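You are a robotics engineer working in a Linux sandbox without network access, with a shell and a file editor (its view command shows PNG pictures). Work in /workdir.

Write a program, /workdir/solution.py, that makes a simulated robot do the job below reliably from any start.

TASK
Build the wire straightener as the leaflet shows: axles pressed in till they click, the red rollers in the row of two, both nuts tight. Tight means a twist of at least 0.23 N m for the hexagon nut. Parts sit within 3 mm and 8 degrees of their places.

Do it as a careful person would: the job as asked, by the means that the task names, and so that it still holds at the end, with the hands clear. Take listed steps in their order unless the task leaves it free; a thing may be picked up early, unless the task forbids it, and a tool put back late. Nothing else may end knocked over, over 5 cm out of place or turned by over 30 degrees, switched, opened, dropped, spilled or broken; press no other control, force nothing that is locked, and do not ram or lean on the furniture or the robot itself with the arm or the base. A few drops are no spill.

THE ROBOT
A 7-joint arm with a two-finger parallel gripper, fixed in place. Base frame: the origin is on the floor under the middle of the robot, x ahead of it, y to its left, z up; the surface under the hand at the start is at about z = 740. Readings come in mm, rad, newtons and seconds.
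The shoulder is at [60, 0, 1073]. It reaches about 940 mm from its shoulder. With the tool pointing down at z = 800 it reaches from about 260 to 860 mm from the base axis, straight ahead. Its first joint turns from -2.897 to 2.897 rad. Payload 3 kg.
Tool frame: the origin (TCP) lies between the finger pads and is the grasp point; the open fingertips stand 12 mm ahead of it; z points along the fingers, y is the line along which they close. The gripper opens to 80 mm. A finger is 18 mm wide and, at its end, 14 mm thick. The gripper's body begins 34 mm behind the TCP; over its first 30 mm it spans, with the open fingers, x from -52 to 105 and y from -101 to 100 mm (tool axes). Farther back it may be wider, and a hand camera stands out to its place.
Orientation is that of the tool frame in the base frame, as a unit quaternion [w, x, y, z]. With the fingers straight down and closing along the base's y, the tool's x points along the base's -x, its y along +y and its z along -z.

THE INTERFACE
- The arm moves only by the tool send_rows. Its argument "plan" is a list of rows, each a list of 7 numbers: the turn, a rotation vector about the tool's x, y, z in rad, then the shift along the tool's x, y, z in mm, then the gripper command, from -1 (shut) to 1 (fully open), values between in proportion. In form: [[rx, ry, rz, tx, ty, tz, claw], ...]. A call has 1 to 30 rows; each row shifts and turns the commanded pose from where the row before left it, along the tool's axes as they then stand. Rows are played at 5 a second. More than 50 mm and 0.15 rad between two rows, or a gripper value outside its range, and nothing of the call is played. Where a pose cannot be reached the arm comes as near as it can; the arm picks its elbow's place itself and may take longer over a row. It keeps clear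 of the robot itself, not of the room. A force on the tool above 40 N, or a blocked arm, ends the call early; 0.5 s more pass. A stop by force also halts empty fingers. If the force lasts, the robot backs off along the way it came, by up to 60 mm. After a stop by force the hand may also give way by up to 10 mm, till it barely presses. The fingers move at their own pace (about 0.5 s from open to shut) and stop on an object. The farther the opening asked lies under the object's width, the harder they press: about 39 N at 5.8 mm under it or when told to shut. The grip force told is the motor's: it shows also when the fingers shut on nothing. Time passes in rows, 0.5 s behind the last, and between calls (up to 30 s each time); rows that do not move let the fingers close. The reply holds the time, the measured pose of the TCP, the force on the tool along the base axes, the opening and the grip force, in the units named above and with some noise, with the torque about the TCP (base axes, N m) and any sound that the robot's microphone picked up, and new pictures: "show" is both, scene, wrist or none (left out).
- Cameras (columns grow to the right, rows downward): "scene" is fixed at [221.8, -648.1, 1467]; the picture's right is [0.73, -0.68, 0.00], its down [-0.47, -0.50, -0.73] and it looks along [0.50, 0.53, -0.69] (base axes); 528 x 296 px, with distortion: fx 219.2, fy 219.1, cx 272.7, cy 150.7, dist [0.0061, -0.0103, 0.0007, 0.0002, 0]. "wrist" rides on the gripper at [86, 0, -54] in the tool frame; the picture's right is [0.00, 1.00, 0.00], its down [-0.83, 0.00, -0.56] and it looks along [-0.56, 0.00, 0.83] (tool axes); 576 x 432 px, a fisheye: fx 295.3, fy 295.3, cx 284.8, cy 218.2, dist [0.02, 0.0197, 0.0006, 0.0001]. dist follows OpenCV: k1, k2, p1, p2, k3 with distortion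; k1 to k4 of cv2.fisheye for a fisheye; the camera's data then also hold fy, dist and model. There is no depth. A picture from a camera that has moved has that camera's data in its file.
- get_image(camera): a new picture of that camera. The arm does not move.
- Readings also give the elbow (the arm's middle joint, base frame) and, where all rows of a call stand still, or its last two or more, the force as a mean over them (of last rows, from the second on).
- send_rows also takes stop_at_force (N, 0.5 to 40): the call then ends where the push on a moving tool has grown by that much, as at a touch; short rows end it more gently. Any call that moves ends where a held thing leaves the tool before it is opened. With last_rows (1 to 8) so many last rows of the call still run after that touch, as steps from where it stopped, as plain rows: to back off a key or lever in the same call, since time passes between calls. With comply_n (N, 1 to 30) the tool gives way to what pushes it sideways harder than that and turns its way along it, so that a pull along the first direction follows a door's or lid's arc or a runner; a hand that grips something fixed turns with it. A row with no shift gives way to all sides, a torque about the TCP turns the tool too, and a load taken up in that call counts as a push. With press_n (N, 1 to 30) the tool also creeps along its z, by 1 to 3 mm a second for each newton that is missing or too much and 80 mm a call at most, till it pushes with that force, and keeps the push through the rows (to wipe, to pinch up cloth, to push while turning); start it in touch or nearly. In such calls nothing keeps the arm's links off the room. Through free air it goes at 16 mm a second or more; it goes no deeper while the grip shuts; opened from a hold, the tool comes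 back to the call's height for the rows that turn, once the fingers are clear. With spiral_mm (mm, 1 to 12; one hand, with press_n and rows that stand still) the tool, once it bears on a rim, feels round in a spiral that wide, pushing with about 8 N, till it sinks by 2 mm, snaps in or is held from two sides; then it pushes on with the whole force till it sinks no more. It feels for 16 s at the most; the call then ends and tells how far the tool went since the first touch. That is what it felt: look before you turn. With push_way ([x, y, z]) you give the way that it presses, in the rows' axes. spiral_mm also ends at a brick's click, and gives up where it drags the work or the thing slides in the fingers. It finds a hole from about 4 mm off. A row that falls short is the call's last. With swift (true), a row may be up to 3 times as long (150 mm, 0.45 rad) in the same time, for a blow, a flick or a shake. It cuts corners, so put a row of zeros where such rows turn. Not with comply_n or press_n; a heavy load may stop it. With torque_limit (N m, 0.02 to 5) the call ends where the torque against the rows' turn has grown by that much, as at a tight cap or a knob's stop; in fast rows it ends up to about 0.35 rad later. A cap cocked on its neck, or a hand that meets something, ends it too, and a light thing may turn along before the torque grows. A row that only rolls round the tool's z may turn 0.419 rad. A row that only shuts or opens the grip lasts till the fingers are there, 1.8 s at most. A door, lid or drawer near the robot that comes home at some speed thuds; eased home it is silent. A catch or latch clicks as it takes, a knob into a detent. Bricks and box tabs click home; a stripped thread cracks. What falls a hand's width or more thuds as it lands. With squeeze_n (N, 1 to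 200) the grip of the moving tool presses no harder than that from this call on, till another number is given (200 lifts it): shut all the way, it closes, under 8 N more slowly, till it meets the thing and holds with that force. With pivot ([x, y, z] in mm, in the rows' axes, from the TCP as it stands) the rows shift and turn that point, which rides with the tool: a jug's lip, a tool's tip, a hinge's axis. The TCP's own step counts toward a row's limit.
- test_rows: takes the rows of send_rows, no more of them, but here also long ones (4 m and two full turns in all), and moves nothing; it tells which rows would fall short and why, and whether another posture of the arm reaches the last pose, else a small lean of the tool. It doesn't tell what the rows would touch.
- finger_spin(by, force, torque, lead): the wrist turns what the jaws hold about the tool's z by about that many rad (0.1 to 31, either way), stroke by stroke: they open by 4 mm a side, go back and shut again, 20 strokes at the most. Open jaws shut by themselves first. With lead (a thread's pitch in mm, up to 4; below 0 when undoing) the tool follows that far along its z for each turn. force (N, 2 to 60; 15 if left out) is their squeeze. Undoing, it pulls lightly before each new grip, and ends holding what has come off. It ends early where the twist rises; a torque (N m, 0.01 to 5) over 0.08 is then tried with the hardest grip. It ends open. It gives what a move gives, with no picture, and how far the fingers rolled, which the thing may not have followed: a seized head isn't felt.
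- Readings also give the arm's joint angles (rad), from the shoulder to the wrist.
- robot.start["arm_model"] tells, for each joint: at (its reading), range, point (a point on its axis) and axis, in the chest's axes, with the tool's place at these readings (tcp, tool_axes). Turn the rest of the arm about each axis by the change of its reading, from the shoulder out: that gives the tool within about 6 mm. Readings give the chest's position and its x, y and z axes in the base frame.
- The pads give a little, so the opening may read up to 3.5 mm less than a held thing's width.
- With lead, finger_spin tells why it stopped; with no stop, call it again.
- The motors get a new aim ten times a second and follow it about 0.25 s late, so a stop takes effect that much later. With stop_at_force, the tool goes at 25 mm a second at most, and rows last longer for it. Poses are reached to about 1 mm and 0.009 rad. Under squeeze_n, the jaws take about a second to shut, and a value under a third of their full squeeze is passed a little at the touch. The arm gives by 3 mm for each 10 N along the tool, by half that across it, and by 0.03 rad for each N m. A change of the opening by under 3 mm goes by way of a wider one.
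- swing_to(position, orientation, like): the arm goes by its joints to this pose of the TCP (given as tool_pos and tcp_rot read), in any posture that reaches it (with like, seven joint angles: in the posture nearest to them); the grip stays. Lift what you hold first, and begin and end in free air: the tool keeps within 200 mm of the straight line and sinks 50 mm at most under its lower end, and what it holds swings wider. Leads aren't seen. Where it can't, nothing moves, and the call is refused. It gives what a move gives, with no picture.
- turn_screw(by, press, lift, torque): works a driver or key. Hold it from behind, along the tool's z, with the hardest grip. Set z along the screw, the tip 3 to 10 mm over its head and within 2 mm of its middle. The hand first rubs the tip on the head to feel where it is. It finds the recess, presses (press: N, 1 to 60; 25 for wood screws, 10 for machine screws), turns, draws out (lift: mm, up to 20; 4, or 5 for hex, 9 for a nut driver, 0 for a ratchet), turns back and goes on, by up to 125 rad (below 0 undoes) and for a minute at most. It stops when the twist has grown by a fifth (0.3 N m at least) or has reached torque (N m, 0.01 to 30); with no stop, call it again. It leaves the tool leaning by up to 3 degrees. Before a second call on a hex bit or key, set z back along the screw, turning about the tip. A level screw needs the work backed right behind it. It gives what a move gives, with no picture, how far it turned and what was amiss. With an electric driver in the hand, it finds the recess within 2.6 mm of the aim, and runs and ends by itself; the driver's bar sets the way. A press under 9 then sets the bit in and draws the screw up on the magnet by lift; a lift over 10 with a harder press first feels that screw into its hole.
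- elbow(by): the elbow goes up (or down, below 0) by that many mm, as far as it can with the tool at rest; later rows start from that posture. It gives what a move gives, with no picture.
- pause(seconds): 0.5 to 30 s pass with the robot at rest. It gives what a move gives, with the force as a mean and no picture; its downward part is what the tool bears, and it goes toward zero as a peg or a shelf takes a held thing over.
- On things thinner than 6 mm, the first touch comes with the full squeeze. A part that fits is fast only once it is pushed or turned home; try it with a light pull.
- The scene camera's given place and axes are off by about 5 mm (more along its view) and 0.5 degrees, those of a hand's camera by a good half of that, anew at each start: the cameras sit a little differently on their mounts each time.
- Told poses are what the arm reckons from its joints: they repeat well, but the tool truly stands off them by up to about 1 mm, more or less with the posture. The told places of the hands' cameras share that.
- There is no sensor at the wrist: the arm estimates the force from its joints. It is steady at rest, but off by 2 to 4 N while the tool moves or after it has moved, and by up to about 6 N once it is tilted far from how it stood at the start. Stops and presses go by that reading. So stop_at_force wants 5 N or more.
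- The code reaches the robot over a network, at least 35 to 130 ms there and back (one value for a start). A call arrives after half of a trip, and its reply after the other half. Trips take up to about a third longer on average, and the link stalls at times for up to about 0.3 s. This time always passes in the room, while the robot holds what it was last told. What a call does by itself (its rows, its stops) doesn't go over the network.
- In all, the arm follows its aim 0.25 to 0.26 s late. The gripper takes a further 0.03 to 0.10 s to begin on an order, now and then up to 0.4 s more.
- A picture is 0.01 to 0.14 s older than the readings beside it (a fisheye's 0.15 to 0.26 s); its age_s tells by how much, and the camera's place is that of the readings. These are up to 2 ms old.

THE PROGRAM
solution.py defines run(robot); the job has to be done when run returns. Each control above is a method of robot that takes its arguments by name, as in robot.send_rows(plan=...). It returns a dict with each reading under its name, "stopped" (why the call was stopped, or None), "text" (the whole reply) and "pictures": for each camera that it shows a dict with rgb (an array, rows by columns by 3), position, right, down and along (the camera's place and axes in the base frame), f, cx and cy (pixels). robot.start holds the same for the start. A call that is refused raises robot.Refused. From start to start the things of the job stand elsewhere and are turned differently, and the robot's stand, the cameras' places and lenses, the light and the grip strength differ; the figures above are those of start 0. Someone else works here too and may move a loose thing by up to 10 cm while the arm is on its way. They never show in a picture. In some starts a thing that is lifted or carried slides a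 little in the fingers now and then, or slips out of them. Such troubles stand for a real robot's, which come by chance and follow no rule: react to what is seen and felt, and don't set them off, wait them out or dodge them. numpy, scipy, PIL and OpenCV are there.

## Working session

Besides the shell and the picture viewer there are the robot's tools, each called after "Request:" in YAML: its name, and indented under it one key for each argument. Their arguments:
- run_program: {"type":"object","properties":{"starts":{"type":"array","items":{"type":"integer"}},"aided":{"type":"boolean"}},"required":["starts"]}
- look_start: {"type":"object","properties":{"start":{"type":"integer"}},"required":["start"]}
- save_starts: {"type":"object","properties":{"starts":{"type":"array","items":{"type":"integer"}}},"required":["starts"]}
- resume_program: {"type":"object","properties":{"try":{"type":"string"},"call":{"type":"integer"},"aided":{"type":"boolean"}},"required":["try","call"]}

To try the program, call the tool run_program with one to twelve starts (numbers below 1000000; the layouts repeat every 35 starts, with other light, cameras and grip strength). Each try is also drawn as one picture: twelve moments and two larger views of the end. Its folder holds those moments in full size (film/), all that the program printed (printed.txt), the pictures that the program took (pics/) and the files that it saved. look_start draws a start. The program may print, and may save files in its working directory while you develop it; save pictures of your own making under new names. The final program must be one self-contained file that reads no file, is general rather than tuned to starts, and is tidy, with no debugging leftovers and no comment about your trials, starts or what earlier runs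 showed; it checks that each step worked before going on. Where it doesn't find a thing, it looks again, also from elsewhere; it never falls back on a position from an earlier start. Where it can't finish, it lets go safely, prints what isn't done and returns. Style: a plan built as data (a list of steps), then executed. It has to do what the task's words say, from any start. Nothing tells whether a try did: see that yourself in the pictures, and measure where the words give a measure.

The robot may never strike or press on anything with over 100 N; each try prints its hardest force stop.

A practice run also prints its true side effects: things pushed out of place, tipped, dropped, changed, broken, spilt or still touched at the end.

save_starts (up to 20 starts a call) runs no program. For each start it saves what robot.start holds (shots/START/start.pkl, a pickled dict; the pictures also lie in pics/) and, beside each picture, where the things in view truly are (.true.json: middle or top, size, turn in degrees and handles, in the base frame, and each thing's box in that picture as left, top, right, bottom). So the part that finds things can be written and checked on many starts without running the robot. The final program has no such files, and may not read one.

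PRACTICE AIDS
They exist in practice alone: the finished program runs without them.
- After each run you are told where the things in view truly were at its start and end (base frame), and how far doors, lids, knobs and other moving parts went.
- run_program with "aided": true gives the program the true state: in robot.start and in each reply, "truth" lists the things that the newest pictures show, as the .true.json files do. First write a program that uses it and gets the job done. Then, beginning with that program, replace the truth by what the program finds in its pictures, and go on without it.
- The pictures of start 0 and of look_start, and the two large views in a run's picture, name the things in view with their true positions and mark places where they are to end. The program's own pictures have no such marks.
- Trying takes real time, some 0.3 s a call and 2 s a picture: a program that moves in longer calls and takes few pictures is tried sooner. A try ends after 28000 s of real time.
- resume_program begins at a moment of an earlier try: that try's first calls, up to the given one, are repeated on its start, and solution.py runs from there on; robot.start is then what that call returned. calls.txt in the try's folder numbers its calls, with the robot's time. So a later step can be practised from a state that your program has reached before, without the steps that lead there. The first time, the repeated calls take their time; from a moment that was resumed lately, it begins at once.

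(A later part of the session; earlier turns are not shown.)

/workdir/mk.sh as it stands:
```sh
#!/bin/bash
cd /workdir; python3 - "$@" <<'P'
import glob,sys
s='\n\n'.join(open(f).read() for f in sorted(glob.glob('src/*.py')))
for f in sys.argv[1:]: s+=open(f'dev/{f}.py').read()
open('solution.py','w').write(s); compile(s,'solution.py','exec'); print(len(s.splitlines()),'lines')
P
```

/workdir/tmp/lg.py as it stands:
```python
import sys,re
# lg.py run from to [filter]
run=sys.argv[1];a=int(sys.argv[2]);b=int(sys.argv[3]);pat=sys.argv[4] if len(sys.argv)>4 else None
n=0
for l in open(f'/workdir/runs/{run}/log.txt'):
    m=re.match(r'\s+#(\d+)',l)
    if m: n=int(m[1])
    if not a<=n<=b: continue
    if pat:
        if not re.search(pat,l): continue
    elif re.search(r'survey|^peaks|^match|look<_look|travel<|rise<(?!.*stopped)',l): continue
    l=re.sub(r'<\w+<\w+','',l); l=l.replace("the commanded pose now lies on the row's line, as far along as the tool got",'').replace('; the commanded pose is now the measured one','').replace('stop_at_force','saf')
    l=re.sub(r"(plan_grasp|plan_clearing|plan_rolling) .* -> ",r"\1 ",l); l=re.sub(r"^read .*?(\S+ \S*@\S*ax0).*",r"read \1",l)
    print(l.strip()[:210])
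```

Request:
run_program:
  starts: [15]

```text
start 15: the program ran to its end; ended at 382 s after 176 calls; force stops 0; side effects: none; picture: runs/032_start15/film.png
truly, at the start (base frame, mm): straightener bed middle [359.0, 390.0, 800.0], turned -46.0 degrees; bronze liner middle [180.0, 566.0, 778.0], turned -159.0 degrees; silver grooved roller middle [726.0, 315.0, 776.0], turned -23.0 degrees; bronze liner middle [107.0, 458.0, 778.0], turned 155.0 degrees; silver grooved roller middle [617.0, 141.0, 776.0], turned -134.0 degrees; bronze liner middle [311.0, 720.0, 778.0], turned -57.0 degrees; silver grooved roller middle [542.0, 220.0, 776.0], turned 83.0 degrees; bronze liner middle [82.0, 524.0, 778.0], turned 10.0 degrees; red grooved roller middle [806.0, 238.0, 776.0], turned 78.0 degrees; bronze liner middle [155.0, 829.0, 778.0], turned -175.0 degrees; red grooved roller middle [819.0, 115.0, 776.0], turned 23.0 degrees; black spacer tube middle [84.0, 600.0, 778.0], turned -96.0 degrees; black spacer tube middle [173.0, 487.0, 778.0], turned -150.0 degrees; top plate middle [295.0, 256.0, 754.0], turned -52.0 degrees; roller axle middle [153.0, 744.0, 794.0], turned -47.0 degrees; roller axle middle [182.0, 714.0, 794.0], turned -47.0 degrees
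truly, at the end (base frame, mm): straightener bed middle [359.0, 390.0, 800.0], turned -46.0 degrees; bronze liner middle [180.0, 566.0, 778.0], turned -159.0 degrees; silver grooved roller middle [726.0, 315.0, 776.0], turned -23.0 degrees; bronze liner middle [107.0, 458.0, 778.0], turned 155.0 degrees; silver grooved roller middle [617.0, 141.0, 776.0], turned -134.0 degrees; bronze liner middle [311.0, 720.0, 778.0], turned -57.0 degrees; silver grooved roller middle [542.0, 220.0, 776.0], turned 83.0 degrees; bronze liner middle [82.0, 524.0, 778.0], turned 10.0 degrees; red grooved roller middle [806.0, 238.0, 776.0], turned 78.0 degrees; bronze liner middle [155.0, 829.0, 778.0], turned -175.0 degrees; red grooved roller middle [819.0, 115.0, 776.0], turned 23.0 degrees; black spacer tube middle [84.0, 600.0, 778.0], turned -96.0 degrees; black spacer tube middle [173.0, 487.0, 778.0], turned -150.0 degrees; top plate middle [295.0, 256.0, 754.0], turned -52.0 degrees; roller axle middle [153.0, 744.0, 794.0], turned -47.0 degrees; roller axle middle [182.0, 714.0, 794.0], turned -47.0 degrees
wound [705. 164. 929.] -0.04 q [1.16, 0.97, -1.2, 1.66, 0.95, 1.22, -0.23] [ 241.  224. 1228.]
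eye [ 341.  351. 1041.] 0.8 q [2.27, 0.61, -1.59, 2.02, 0.48, 1.68, -0.36] [   7.  191. 1332.]
unwound [ 341.  352. 1041.] 0.79 q [0.91, 0.04, -0.03, 2.05, 0.04, 1.54, 0.07] [ 122.   75. 1385.]
 0.894, -0.095]
wrist_force: [-1.3, 0.3, -3.0]
moment: [-0.03, 0.11, -0.03]
opening: 80.0
finger_force: 0.1
joint angles: [0.908, 0.045, -0.03, 2.047, 0.042, 1.545, 0.073]
elbow: [122.0, 75.2, 1384.9]
chest position: [0.1, -0.0, 1073.1]
chest axes: [[1.0, 0.0, 0.0], [0.0, 1.0, 0.0], [0.0, 0.0, 1.0]]
eye2 [ 451.  190. 1041.] 0.4 q [0.67, 0.0, -0.22, 2.1, 0.02, 1.53, 0.04] [ 135.   36. 1389.]
2 0.32 0.9 [  41.  593. 1044.] 1.5 q [1.34, 0.48, 0.32, 1.45, -0.08, 1.68, 0.16] [  85.  215. 1318.]
32 0.33 0.6 [  28.  652. 1052.] 1.54 q [1.38, 0.58, 0.33, 1.27, -0.13, 1.62, 0.16] [  79.  240. 1294.]
220 -0.33 1.0 [345. 684. 930.] 0.78 q [1.23, 0.75, -0.08, 1.32, 0.06, 1.07, 0.37] [ 158.  258. 1248.]
320 -0.52 0.9 [802. 162. 930.] 0.26 q [0.47, 0.87, -0.39, 1.17, 0.32, 1.16, -0.19] [ 334.  102. 1219.]
322 -0.39 0.7 [817. 114. 930.] 0.26 q [0.23, 0.87, -0.14, 1.12, 0.12, 1.17, -0.16] [ 349.   57. 1215.]
469 -0.32 0.7 [706. 164. 930.] -0.04 q [0.53, 0.53, -0.32, 1.73, 0.2, 0.92, 0.17] [ 269.   93. 1306.]
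end [706. 164. 930.] -0.04 q [0.53, 0.53, -0.32, 1.73, 0.2, 0.92, 0.17] [ 269.   93. 1306.]
```

```bash
cd /workdir && ./mk.sh hook && cp -r src old/src_033 && ls runs | tail -3 && sed -n '/def mount/,/def make_room/p' src/60_build.py
```

```text
1822 lines
030_start46
031_start15
032_start15
    def mount(self, step):
        """Fits the held part; False if it is an axle that does not click, and so has to be turned over."""
        arm, kind = self.arm, step.kind
        for _ in range(3):
            seat = self.line_up(step)
            arm.clicked = False
            if not self.lower(seat.shifted(kind.thread * UP)):
                continue
            if kind is AXLE and not self.press_home():
                self.rise(self.cruise)
                arm.hold = Hold(arm.held.reversed(), arm.p, arm.R)
                return False
            if kind not in (AXLE, NUT):
                arm.press(10)
                if abs(arm.p[2] - seat.p[2]) > SEAT_SLACK:
                    continue
            arm.release(arm.hold.width + 12)
            return True
        raise Setback(f"the {kind.name} did not go home")

    def swing_room(self, nut, centre):
        """Goes to the nut; returns the yaws, whole sixths of a turn apart, between which the hand can turn it."""
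        arm = self.arm
        options = self.ways_at(nut, [Option(0, Pose(centre, yaw), 40) for yaw in yaws_round(centre, arm.yaw, SIXTH)])
        if np.linalg.norm(arm.p - centre) > 25:
            option = self.choose(options)
            if not option:
                raise Setback("the hand cannot come at the nut")
            self.approach(option.pose, nut, 40)
        clear = np.array([option.pose.yaw for option in options])
        clear = clear[np.abs(clear - azimuth(centre - SHOULDER) - 0.75) < 2.7]
        first = last = arm.aim.yaw
        for way in (1, -1) * 5:
            yaw = (first if way > 0 else last) + way * SIXTH
            if np.any(np.abs(clear - yaw) < 0.1) and arm.reaches(arm.aim._replace(yaw=yaw)):
                first, last = max(first, yaw), min(last, yaw)
        return first, min(last, first - SIXTH)

    def screw_down(self, step):
        """Turns the nut on, stroke by stroke, till its corners force the hardest grip open, and tightens it."""
        arm, nut = self.arm, self.scene.seated(step)
        centre, flats = nut.foot + 13.7 * UP, 2 * NUT.radius
        arm.grip(40)
        first, last = self.swing_room(nut, centre)

        def note_centre():
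            centre[:2] += arm.R[:2, 1] * ((arm.p - centre) @ arm.R[:, 1])

        def take_anew():
            arm.grip(40)
            arm.go(Pose(centre, arm.aim.yaw))
            arm.roll(first - arm.aim.yaw)
            arm.go(Pose(centre, first))
            arm.grip(0)
            if abs(arm.opening - 2 * STUD.radius) < 2:
                self.scene.done.remove(step)
            if arm.opening < 2 * NUT.radius - 2:
                raise Setback("the fingers did not close on the nut")
            note_centre()

        forced = 0
        for _ in range(int(90 / (first - last))):
            take_anew()
            flats, openings = min(flats, arm.opening), []
            for angle in (last - first + SIXTH / 2, -SIXTH / 2):
                arm.roll(angle)
                openings.append(arm.opening)
            note_centre()
            forced = forced + 1 if max(openings) > flats + 0.9 else 0
            if forced == 2:
                take_anew()
                return self.tighten()
        raise Setback("the nut does not get tight")

    def tighten(self):
        """Feels for the nut's flats and slowly twists on from them, bearing down; more often with a weak grip."""
        arm = self.arm
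        felt = []
        for _ in range(15):
            arm.roll(-SIXTH / 15)
            felt.append((arm.opening, arm.aim))
        _, square = min(felt, key=lambda entry: entry[0])
        twists = int(np.clip((46 - arm.reply["finger_force"]) / 3, 2, 8))
        for twist in range(twists):
            arm.release(30)
            arm.go(square._replace(yaw=square.yaw - 0.035 * twist))
            arm.grip(0)
            arm.press(25)
            arm.roll(-0.3, turn=0.012, press_n=25)
            arm.press(2)
        arm.release(40)

    def make_room(self):
```

Request:
run_program:
  starts: [85,86,87]

```text
start 85: the program ran to its end; ended at 1188 s after 777 calls; force stops 0; side effects: none; picture: runs/033_start85/film.png
truly, at the start (base frame, mm): straightener bed middle [359.0, 390.0, 800.0], turned -46.0 degrees; bronze liner middle [180.0, 566.0, 778.0], turned -159.0 degrees; silver grooved roller middle [726.0, 315.0, 776.0], turned -23.0 degrees; bronze liner middle [107.0, 458.0, 778.0], turned 155.0 degrees; silver grooved roller middle [617.0, 141.0, 776.0], turned -134.0 degrees; bronze liner middle [311.0, 720.0, 778.0], turned -57.0 degrees; silver grooved roller middle [542.0, 220.0, 776.0], turned 83.0 degrees; bronze liner middle [82.0, 524.0, 778.0], turned 10.0 degrees; red grooved roller middle [806.0, 238.0, 776.0], turned 78.0 degrees; bronze liner middle [155.0, 829.0, 778.0], turned -175.0 degrees; red grooved roller middle [819.0, 115.0, 776.0], turned 23.0 degrees; black spacer tube middle [84.0, 600.0, 778.0], turned -96.0 degrees; black spacer tube middle [173.0, 487.0, 778.0], turned -150.0 degrees; top plate middle [295.0, 256.0, 754.0], turned -52.0 degrees; roller axle middle [153.0, 744.0, 794.0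], turned -47.0 degrees; roller axle middle [182.0, 714.0, 794.0], turned -47.0 degrees
truly, at the end (base frame, mm): straightener bed middle [359.0, 390.0, 800.0], turned -46.0 degrees; silver grooved roller middle [435.0, 353.0, 797.0], turned -113.0 degrees; silver grooved roller middle [325.0, 467.0, 797.0], turned -29.0 degrees; silver grooved roller middle [379.0, 410.0, 797.0], turned 23.0 degrees; red grooved roller middle [365.0, 342.0, 797.0], turned -12.0 degrees; red grooved roller middle [311.0, 398.0, 797.0], turned 143.0 degrees; black spacer tube middle [270.0, 482.0, 796.0], turned -67.0 degrees; black spacer tube middle [448.0, 298.0, 796.0], turned -104.0 degrees; top plate middle [359.0, 390.0, 849.0], turned -46.0 degrees; roller axle middle [324.0, 468.0, 795.0], turned -136.0 degrees; roller axle middle [380.0, 410.0, 795.0], turned -106.0 degrees; roller axle middle [435.0, 353.0, 795.0], turned -76.0 degrees; roller axle middle [310.0, 398.0, 795.0], turned -92.0 degrees; roller axle middle [366.0, 341.0, 795.0], turned -92.0 degrees; hexagon nut middle [448.0, 298.0, 845.0], turned 101.0 degrees; hexagon nut middle [270.0, 482.0, 845.0], turned -63.0 degrees
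# 48 Setback: the fingers did not close on the nut

start 86: the program ran to its end; ended at 1167 s after 772 calls; force stops 1, the hardest at 40 N; side effects: none; picture: runs/033_start86/film.png
truly, at the start (base frame, mm): straightener bed middle [403.0, 465.0, 800.0], turned -42.0 degrees; bronze liner middle [66.0, 490.0, 778.0], turned 173.0 degrees; silver grooved roller middle [738.0, 135.0, 776.0], turned -143.0 degrees; bronze liner middle [-18.0, 663.0, 778.0], turned -11.0 degrees; silver grooved roller middle [650.0, 220.0, 776.0], turned -51.0 degrees; bronze liner middle [154.0, 501.0, 778.0], turned 68.0 degrees; silver grooved roller middle [566.0, 155.0, 776.0], turned 92.0 degrees; bronze liner middle [173.0, 589.0, 778.0], turned -176.0 degrees; red grooved roller middle [584.0, 335.0, 776.0], turned -140.0 degrees; bronze liner middle [7.0, 752.0, 778.0], turned 28.0 degrees; red grooved roller middle [757.0, 269.0, 776.0], turned 64.0 degrees; black spacer tube middle [-8.0, 499.0, 778.0], turned -136.0 degrees; black spacer tube middle [208.0, 753.0, 778.0], turned 98.0 degrees; top plate middle [282.0, 331.0, 754.0], turned -32.0 degrees; roller axle middle [115.0, 750.0, 794.0], turned -43.0 degrees; roller axle middle [145.0, 722.0, 794.0], turned -43.0 degrees
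truly, at the end (base frame, mm): straightener bed middle [403.0, 465.0, 800.0], turned -42.0 degrees; silver grooved roller middle [363.0, 539.0, 797.0], turned -37.0 degrees; silver grooved roller middle [482.0, 433.0, 797.0], turned 49.0 degrees; red grooved roller middle [413.0, 417.0, 797.0], turned 159.0 degrees; red grooved roller middle [355.0, 469.0, 797.0], turned 170.0 degrees; black spacer tube middle [308.0, 550.0, 796.0], turned 53.0 degrees; top plate middle [403.0, 465.0, 849.0], turned -42.0 degrees; roller axle middle [363.0, 540.0, 795.0], turned -133.0 degrees; roller axle middle [354.0, 470.0, 795.0], turned -88.0 degrees; roller axle middle [482.0, 433.0, 795.0], turned -44.0 degrees; hexagon nut middle [307.0, 550.0, 845.0], turned 178.0 degrees; hexagon nut middle [498.0, 379.0, 845.0], turned 32.0 degrees; bench spanner middle [475.0, 90.0, 757.0], turned -54.0 degrees; spanner rest middle [475.0, 90.0, 747.0], turned -54.0 degrees; straightener leaflet middle [587.0, 626.0, 873.0], turned -44.0 degrees
# 334 Setback: the hand met something on its way to the silver roller

start 87: the program ran to its end; ended at 1408 s after 922 calls; force stops 1, the hardest at 40 N; side effects: none; picture: runs/033_start87/film.png
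truly, at the start (base frame, mm): straightener bed middle [459.0, 313.0, 800.0], turned -45.0 degrees; bronze liner middle [595.0, 333.0, 778.0], turned -166.0 degrees; silver grooved roller middle [679.0, 232.0, 776.0], turned -22.0 degrees; bronze liner middle [250.0, 218.0, 778.0], turned -6.0 degrees; silver grooved roller middle [804.0, 184.0, 776.0], turned 123.0 degrees; bronze liner middle [74.0, 494.0, 778.0], turned 38.0 degrees; silver grooved roller middle [754.0, 40.0, 776.0], turned 151.0 degrees; bronze liner middle [190.0, 477.0, 778.0], turned -144.0 degrees; red grooved roller middle [833.0, -5.0, 776.0], turned -166.0 degrees; bronze liner middle [286.0, 503.0, 778.0], turned 33.0 degrees; red grooved roller middle [634.0, 118.0, 776.0], turned -89.0 degrees; black spacer tube middle [182.0, 672.0, 778.0], turned -32.0 degrees; black spacer tube middle [244.0, 432.0, 778.0], turned 138.0 degrees; top plate middle [375.0, 219.0, 754.0], turned -45.0 degrees; roller axle middle [272.0, 637.0, 794.0], turned -45.0 degrees; roller axle middle [301.0, 607.0, 794.0], turned -45.0 degrees
truly, at the end (base frame, mm): straightener bed middle [459.0, 312.0, 800.0], turned -45.0 degrees; silver grooved roller middle [535.0, 277.0, 797.0], turned -82.0 degrees; silver grooved roller middle [423.0, 389.0, 797.0], turned -132.0 degrees; silver grooved roller middle [479.0, 334.0, 797.0], turned 107.0 degrees; red grooved roller middle [410.0, 319.0, 797.0], turned -31.0 degrees; red grooved roller middle [466.0, 264.0, 797.0], turned -149.0 degrees; black spacer tube middle [369.0, 403.0, 796.0], turned -77.0 degrees; black spacer tube middle [550.0, 222.0, 796.0], turned 56.0 degrees; top plate middle [458.0, 313.0, 849.0], turned -45.0 degrees; roller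 axle middle [423.0, 390.0, 795.0], turned -134.0 degrees; roller axle middle [479.0, 333.0, 795.0], turned -105.0 degrees; roller axle middle [410.0, 320.0, 795.0], turned -90.0 degrees; roller axle middle [466.0, 264.0, 795.0], turned -74.0 degrees; hexagon nut middle [368.0, 403.0, 845.0], turned 118.0 degrees; hexagon nut middle [549.0, 222.0, 845.0], turned 88.0 degrees; bench spanner middle [592.0, -9.0, 757.0], turned -32.0 degrees
# 291 Setback: the spacer tube slipped out of the fingers
# 335 Setback: the spacer tube slipped out of the fingers
# 360 Setback: no spacer tube is to be seen within reach
# 543 Setback: the top plate slipped out of the fingers
```

```bash
cd /workdir && for s in 85 86 87; do ls -l --time-style=full-iso runs/033_start$s/ | awk '{print $7,$9}' | tr '\n' ' '; echo; done; ls -l --time-style=full-iso runs/033_start85/pics | sed -n '2p;$p'; for s in 15 16 17 18 19 20 21 22 46; do ls -l --time-style=full-iso runs/030_start$s/film.png | awk '{print $7}'; done; uptime; ps aux --sort=-%cpu | head -5 | cut -c1-150
```

```text
  00:00:00.000000000 calls.txt 02:45:36.146896694 film 00:00:00.000000000 film.png 02:44:56.526894800 log.txt 02:28:35.574847904 looks.pkl 02:28:35.535944349 pics 01:52:15.083293246 printed.txt 01:50:37.125922399 solution.py 
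  00:00:00.000000000 calls.txt 02:59:54.422937725 film 00:00:00.000000000 film.png 02:59:15.905043959 log.txt 02:33:41.746862541 looks.pkl 02:33:41.710676864 pics 02:02:00.708656715 printed.txt 01:50:36.559313584 solution.py 
  00:00:00.000000000 calls.txt 02:55:33.090925232 film 00:00:00.000000000 film.png 02:54:48.353502466 log.txt 02:34:38.018865231 looks.pkl 02:34:37.984857149 pics 02:09:36.448359109 printed.txt 01:50:37.098964648 solution.py 
-rw-r--r-- 1 agent agent    275 1970-01-01 00:00:00.000000000 +0000 000_scene.json
-rw-r--r-- 1 agent agent 286168 1970-01-01 00:00:00.000000000 +0000 699_wrist.png
00:00:00.000000000
00:00:00.000000000
00:00:00.000000000
00:00:00.000000000
00:00:00.000000000
00:00:00.000000000
00:00:00.000000000
00:00:00.000000000
00:00:00.000000000
 03:01:01 up 18:17,  0 users,  load average: 0.00, 0.01, 0.00
USER       PID %CPU %MEM    VSZ   RSS TTY      STAT START   TIME COMMAND
root         1  0.3  0.3  66536 14024 ?        S<Ll Dec23   3:28 /process_api --firecracker-init --addr 0.0.0.0:2024 --max-ws-buffer-size 32768 --bloc
root      9316  0.1  0.0      0     0 ?        I    02:54   0:00 [kdamond.0]
root      9297  0.0  0.0      0     0 ?        I    01:58   0:00 [kworker/1:2-cgroup_pidlist_destroy]
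```

```bash
cd /workdir && for s in 85 86 87; do echo == $s; grep -c . runs/033_start$s/log.txt; grep -o "cpu[0-9.]*" runs/033_start$s/log.txt | sort | tail -3 | tr '\n' ' '; grep "right_way_up" runs/033_start$s/log.txt | grep -c "ax-"; grep "swing_room\|passed its limit" runs/033_start$s/log.txt | cut -c1-200; done; python3 tmp/lg.py 033_start85 30 70 | cut -c1-200
```

```text
== 85
957
cpu1.4 cpu6.6 cpu8.8 0
swing_room [ nut@(268.7,481.8,-45.8)z841 [268.69, 481.85, 854.7]] -> [4.19 -0.00]  
swing_room [ nut@(447.3,298.3,-45.9)z841 [447.34, 298.34, 854.7]] -> [3.93 -0.26]  
== 86
939
cpu2.0 cpu7.6 cpu8.4 0
  #450 t669.7 pick<fit<carry_out n3 {'stop_at_force': 9} p[476.2, 231.1, 752.6] F[0.1, -0.6, -1.3] Mz0.02 o35.0 g0.1 q3-0.2 q7-1.1 stopped in row 3: the force on the tool passed its limit at 40 N (the
swing_room [ nut@(307.1,550.0,-41.7)z841 [307.15, 550.02, 854.7]] -> [4.19 -0.00]  
swing_room [ nut@(498.3,379.1,-41.9)z841 [498.27, 379.13, 854.7]] -> [3.93 -0.26]  
== 87
1181
cpu7.4 cpu8.5 cpu9.3 0
swing_room [ nut@(367.7,403.2,-44.9)z841 [367.73, 403.2, 854.7]] -> [4.19 -0.00]  
  #725 t1100.0 grip<tighten<screw_down n1  p[366.8, 401.9, 853.4] F[-0.3, -0.5, -1.1] Mz-0.05 o21.9 g0.1 q3+0.4 q7-2.9 stopped in row 1: the force on the tool passed its limit at 40 N (the readings ar
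swing_room [ nut@(548.8,221.1,-45.0)z841 [548.78, 221.13, 854.7]] -> [3.66 -0.53]  
fit_bed [[V19 V21 V23 V25 V27 V29 V31 V33 V35 V37] (358.4,390.1,314.1) [[-80 29] [0 29] [80 29] [-40 -29] [40 -29]] [5 3 2]] -> [(358.4,390.0,314.2) 0.98]
fit_standing [[V31 V33 V37] axle@(237.4,651.0,0.0)] -> [axle@(238.6,652.5,0.0) 0.78]
fit_standing [[V31 V33 V37] axle@(209.4,681.0,0.0)] -> [axle@(208.8,681.6,0.0) 0.73]
fit_standing [[V31 V29 V37] axle@(265.4,621.0,0.0)] -> [axle@(267.3,622.0,0.0) 0.79]
fit_standing [[V31 V33 V37] axle@(181.4,711.0,0.0)] -> [axle@(180.9,713.8,0.0) 0.75]
fit_standing [[V31 V33 V19] axle@(151.4,743.0,0.0)] -> [axle@(152.2,744.0,0.0) 0.70]
fit_standing [[V25 V23 V21] spanner@(568.4,56.0,125.3)z754] -> [spanner@(567.4,57.7,126.5)z754 0.75]
fit_standing [[V27 V29 V21] nut@(515.4,363.0,0.0)] -> [nut@(515.2,363.0,35.9) 1.00]
fit_standing [[V25 V27 V23] nut@(703.4,163.0,0.0)] -> [nut@(704.5,164.0,3.7) 0.98]
read [ [V19 V21 V23 V25 V27 V29 V31 V33 V35 V37]] -> None [top plate@(296.4,256.0,127.3) red roller@(803.4,239.0,0.0) red roller@(817.4,117.0,0.0) silver roller@(541.4,221.0,0.0) silver roller@(615.4,
plan_grasp [nut@(515.2,363.0,35.9) [16.13 Pose([515.2, 363.0, 753.6],3.77,0.00) 35.00 Hold(nut,[0.0, 0.0, 13.6],-0.000)]]
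#40 t74.5 look n1  p[485.6, 403.2, 930.5] F[-0.2, 1.1, 1.0] Mz-0.1 o80.0 g0.0 q3+0.0 q7-3.0
#41 t75.5 inspect n2  p[515.1, 363.5, 900.7] F[-1.1, 0.0, -0.3] Mz-0.1 o80.0 g0.1 q3+0.0 q7-3.1
#42 t76.3 look n1  p[515.3, 363.1, 900.8] F[-1.0, -0.2, -0.2] Mz0.02 o80.0 g0.0 q3+0.0 q7-3.1
fit_standing [[V42 V40] nut@(515.2,363.0,35.9)] -> [nut@(514.6,363.0,36.0) 1.00]
plan_grasp [nut@(514.6,363.0,36.0) [15.78 Pose([514.6, 363.0, 753.6],3.77,0.00) 35.00 Hold(nut,[0.0, 0.0, 13.6],-0.000)]]
#44 t77.9 grip n1  p[515.3, 363.2, 900.7] F[-1.0, 0.0, -0.4] Mz0.0 o35.5 g0.0 q3+0.0 q7-3.1
#45 t79.9 approach n7  p[515.3, 363.0, 774.6] F[-2.0, -1.1, 0.5] Mz-0.05 o35.5 g0.0 q3+0.0 q7-3.1
#46 t81.3 pick n3 {'saf': 9} p[515.3, 363.0, 754.4] F[-1.4, -0.7, -0.1] Mz0.06 o35.5 g0.0 q3+0.0 q7-3.1
#47 t82.3 grip n1  p[515.1, 362.8, 754.2] F[-1.5, -0.5, -0.1] Mz-0.11 o0.0 g24.6 q3+0.0 q7-3.1
#48 t83.3 grip n1  p[515.1, 362.8, 754.2] F[-1.4, -0.4, -0.1] Mz-0.05 o35.0 g0.0 q3+0.0 q7-3.1
SETBACK the fingers did not close on the nut
```

```bash
cd /workdir && head -c 600 runs/033_start87/calls.txt; echo; python3 tmp/lg.py 033_start87 285 400 "SETBACK|^read|plan_grasp|fit_lying|fit_standing.*spacer|^pick|plan_shift|plan_clear" | cut -c1-220 | head -50; ls runs/033_start87/film | tail -4
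```

```text
1 1.6 s send_rows
2 2.3 s send_rows
3 5.4 s send_rows
4 6.3 s elbow
5 7.0 s send_rows
6 8.0 s send_rows
7 12.9 s send_rows
8 13.8 s elbow
9 14.6 s send_rows
10 15.4 s send_rows
11 17.2 s send_rows
12 18.5 s send_rows
13 19.3 s send_rows
14 22.5 s send_rows
15 23.3 s send_rows
16 26.7 s send_rows
17 27.4 s send_rows
18 29.5 s send_rows
19 30.2 s send_rows
20 33.4 s send_rows
21 34.2 s send_rows
22 35.7 s send_rows
23 39.0 s send_rows
24 40.0 s send_rows
25 40.8 s send_rows
26 42.7 s send_rows
27 43.4 s send_rows
28 45.2 s send_rows
29 46.0 s send_rows
30 48.0 s send_rows
31 48.8 s send_rows
32 
pick [ spacer tube@(243.2,432.3,0.0) [7.05 Pose([243.1, 433.4, 810.0],1.31,0.00) 42.00 Hold(spacer tube,[0.0, 0.0, 70.0],-0.000)]] -> True Hold(spacer tube,[-0.52, 0.0, 68.5],-0.000)
SETBACK the spacer tube slipped out of the fingers
fit_lying [[V316 V310 V314] spacer tube@(189.1,449.4,163.7)ax0.000] -> [spacer tube@(188.8,448.9,164.2)ax0.000 0.85]
read spacer tube@(188.8,448.9,164.2)ax0
plan_grasp [spacer tube@(188.8,448.9,164.2)ax0.000 [25.30 Pose([188.8, 448.9, 755.8],-0.28,-0.50) 42.00 Hold(spacer tube,[-31.97, -0.0, 21.78],1.071)]]
fit_lying [[V321 V319] spacer tube@(188.8,448.9,164.2)ax0.000] -> [spacer tube@(189.1,448.7,164.1)ax0.000 0.94]
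plan_grasp [spacer tube@(189.1,448.7,164.1)ax0.000 [25.31 Pose([189.1, 448.7, 755.8],-0.28,-0.50) 42.00 Hold(spacer tube,[-31.97, 0.0, 21.78],1.071)]]
pick [ spacer tube@(189.1,448.7,164.1)ax0.000 [25.30 Pose([188.8, 448.9, 755.8],-0.28,-0.50) 42.00 Hold(spacer tube,[-31.97, -0.0, 21.78],1.071)]] -> True Hold(spacer tube,[-32.2, 0.0, 21.12],1.071)
SETBACK the spacer tube slipped out of the fingers
read [ [V340 V342 V344 V348 V350 V352 V354 V356 V358 V360]] -> None [top plate@(376.1,218.4,135.3) red roller@(633.1,117.4,0.0) red roller@(831.1,-4.6,0.0) silver roller@(753.1,39.4,0.0) silver roller@(803.1,18
plan_grasp None
plan_clearing None
plan_shifting [ [spacer tube@(411.1,809.4,0.0)]] -> None
SETBACK no spacer tube is to be seen within reach
fit_lying [[V380 V382 V384] spacer tube@(187.1,507.4,96.7)ax0.000] -> [spacer tube@(185.9,506.6,92.1)ax0.000 0.87]
read spacer tube@(185.9,506.6,92.1)ax0
plan_grasp [spacer tube@(185.9,506.6,92.1)ax0.000 [28.78 Pose([185.3, 523.5, 755.8],4.75,-0.50) 42.00 Hold(spacer tube,[-46.84, 0.0, 29.91],1.071)]]
fit_lying [[V390 V388] spacer tube@(185.9,506.6,92.1)ax0.000] -> [spacer tube@(186.2,505.3,92.1)ax0.000 0.92]
plan_grasp [spacer tube@(186.2,505.3,92.1)ax0.000 [28.78 Pose([185.6, 522.3, 755.8],4.75,-0.50) 42.00 Hold(spacer tube,[-46.84, 0.0, 29.91],1.071)]]
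pick [ spacer tube@(186.2,505.3,92.1)ax0.000 [28.78 Pose([185.3, 523.5, 755.8],4.75,-0.50) 42.00 Hold(spacer tube,[-46.84, 0.0, 29.91],1.071)]] -> True Hold(spacer tube,[-46.93, 0.0, 29.85],1.071)
08_827s.png
09_1021s.png
10_1194s.png
11_1408s.png
```

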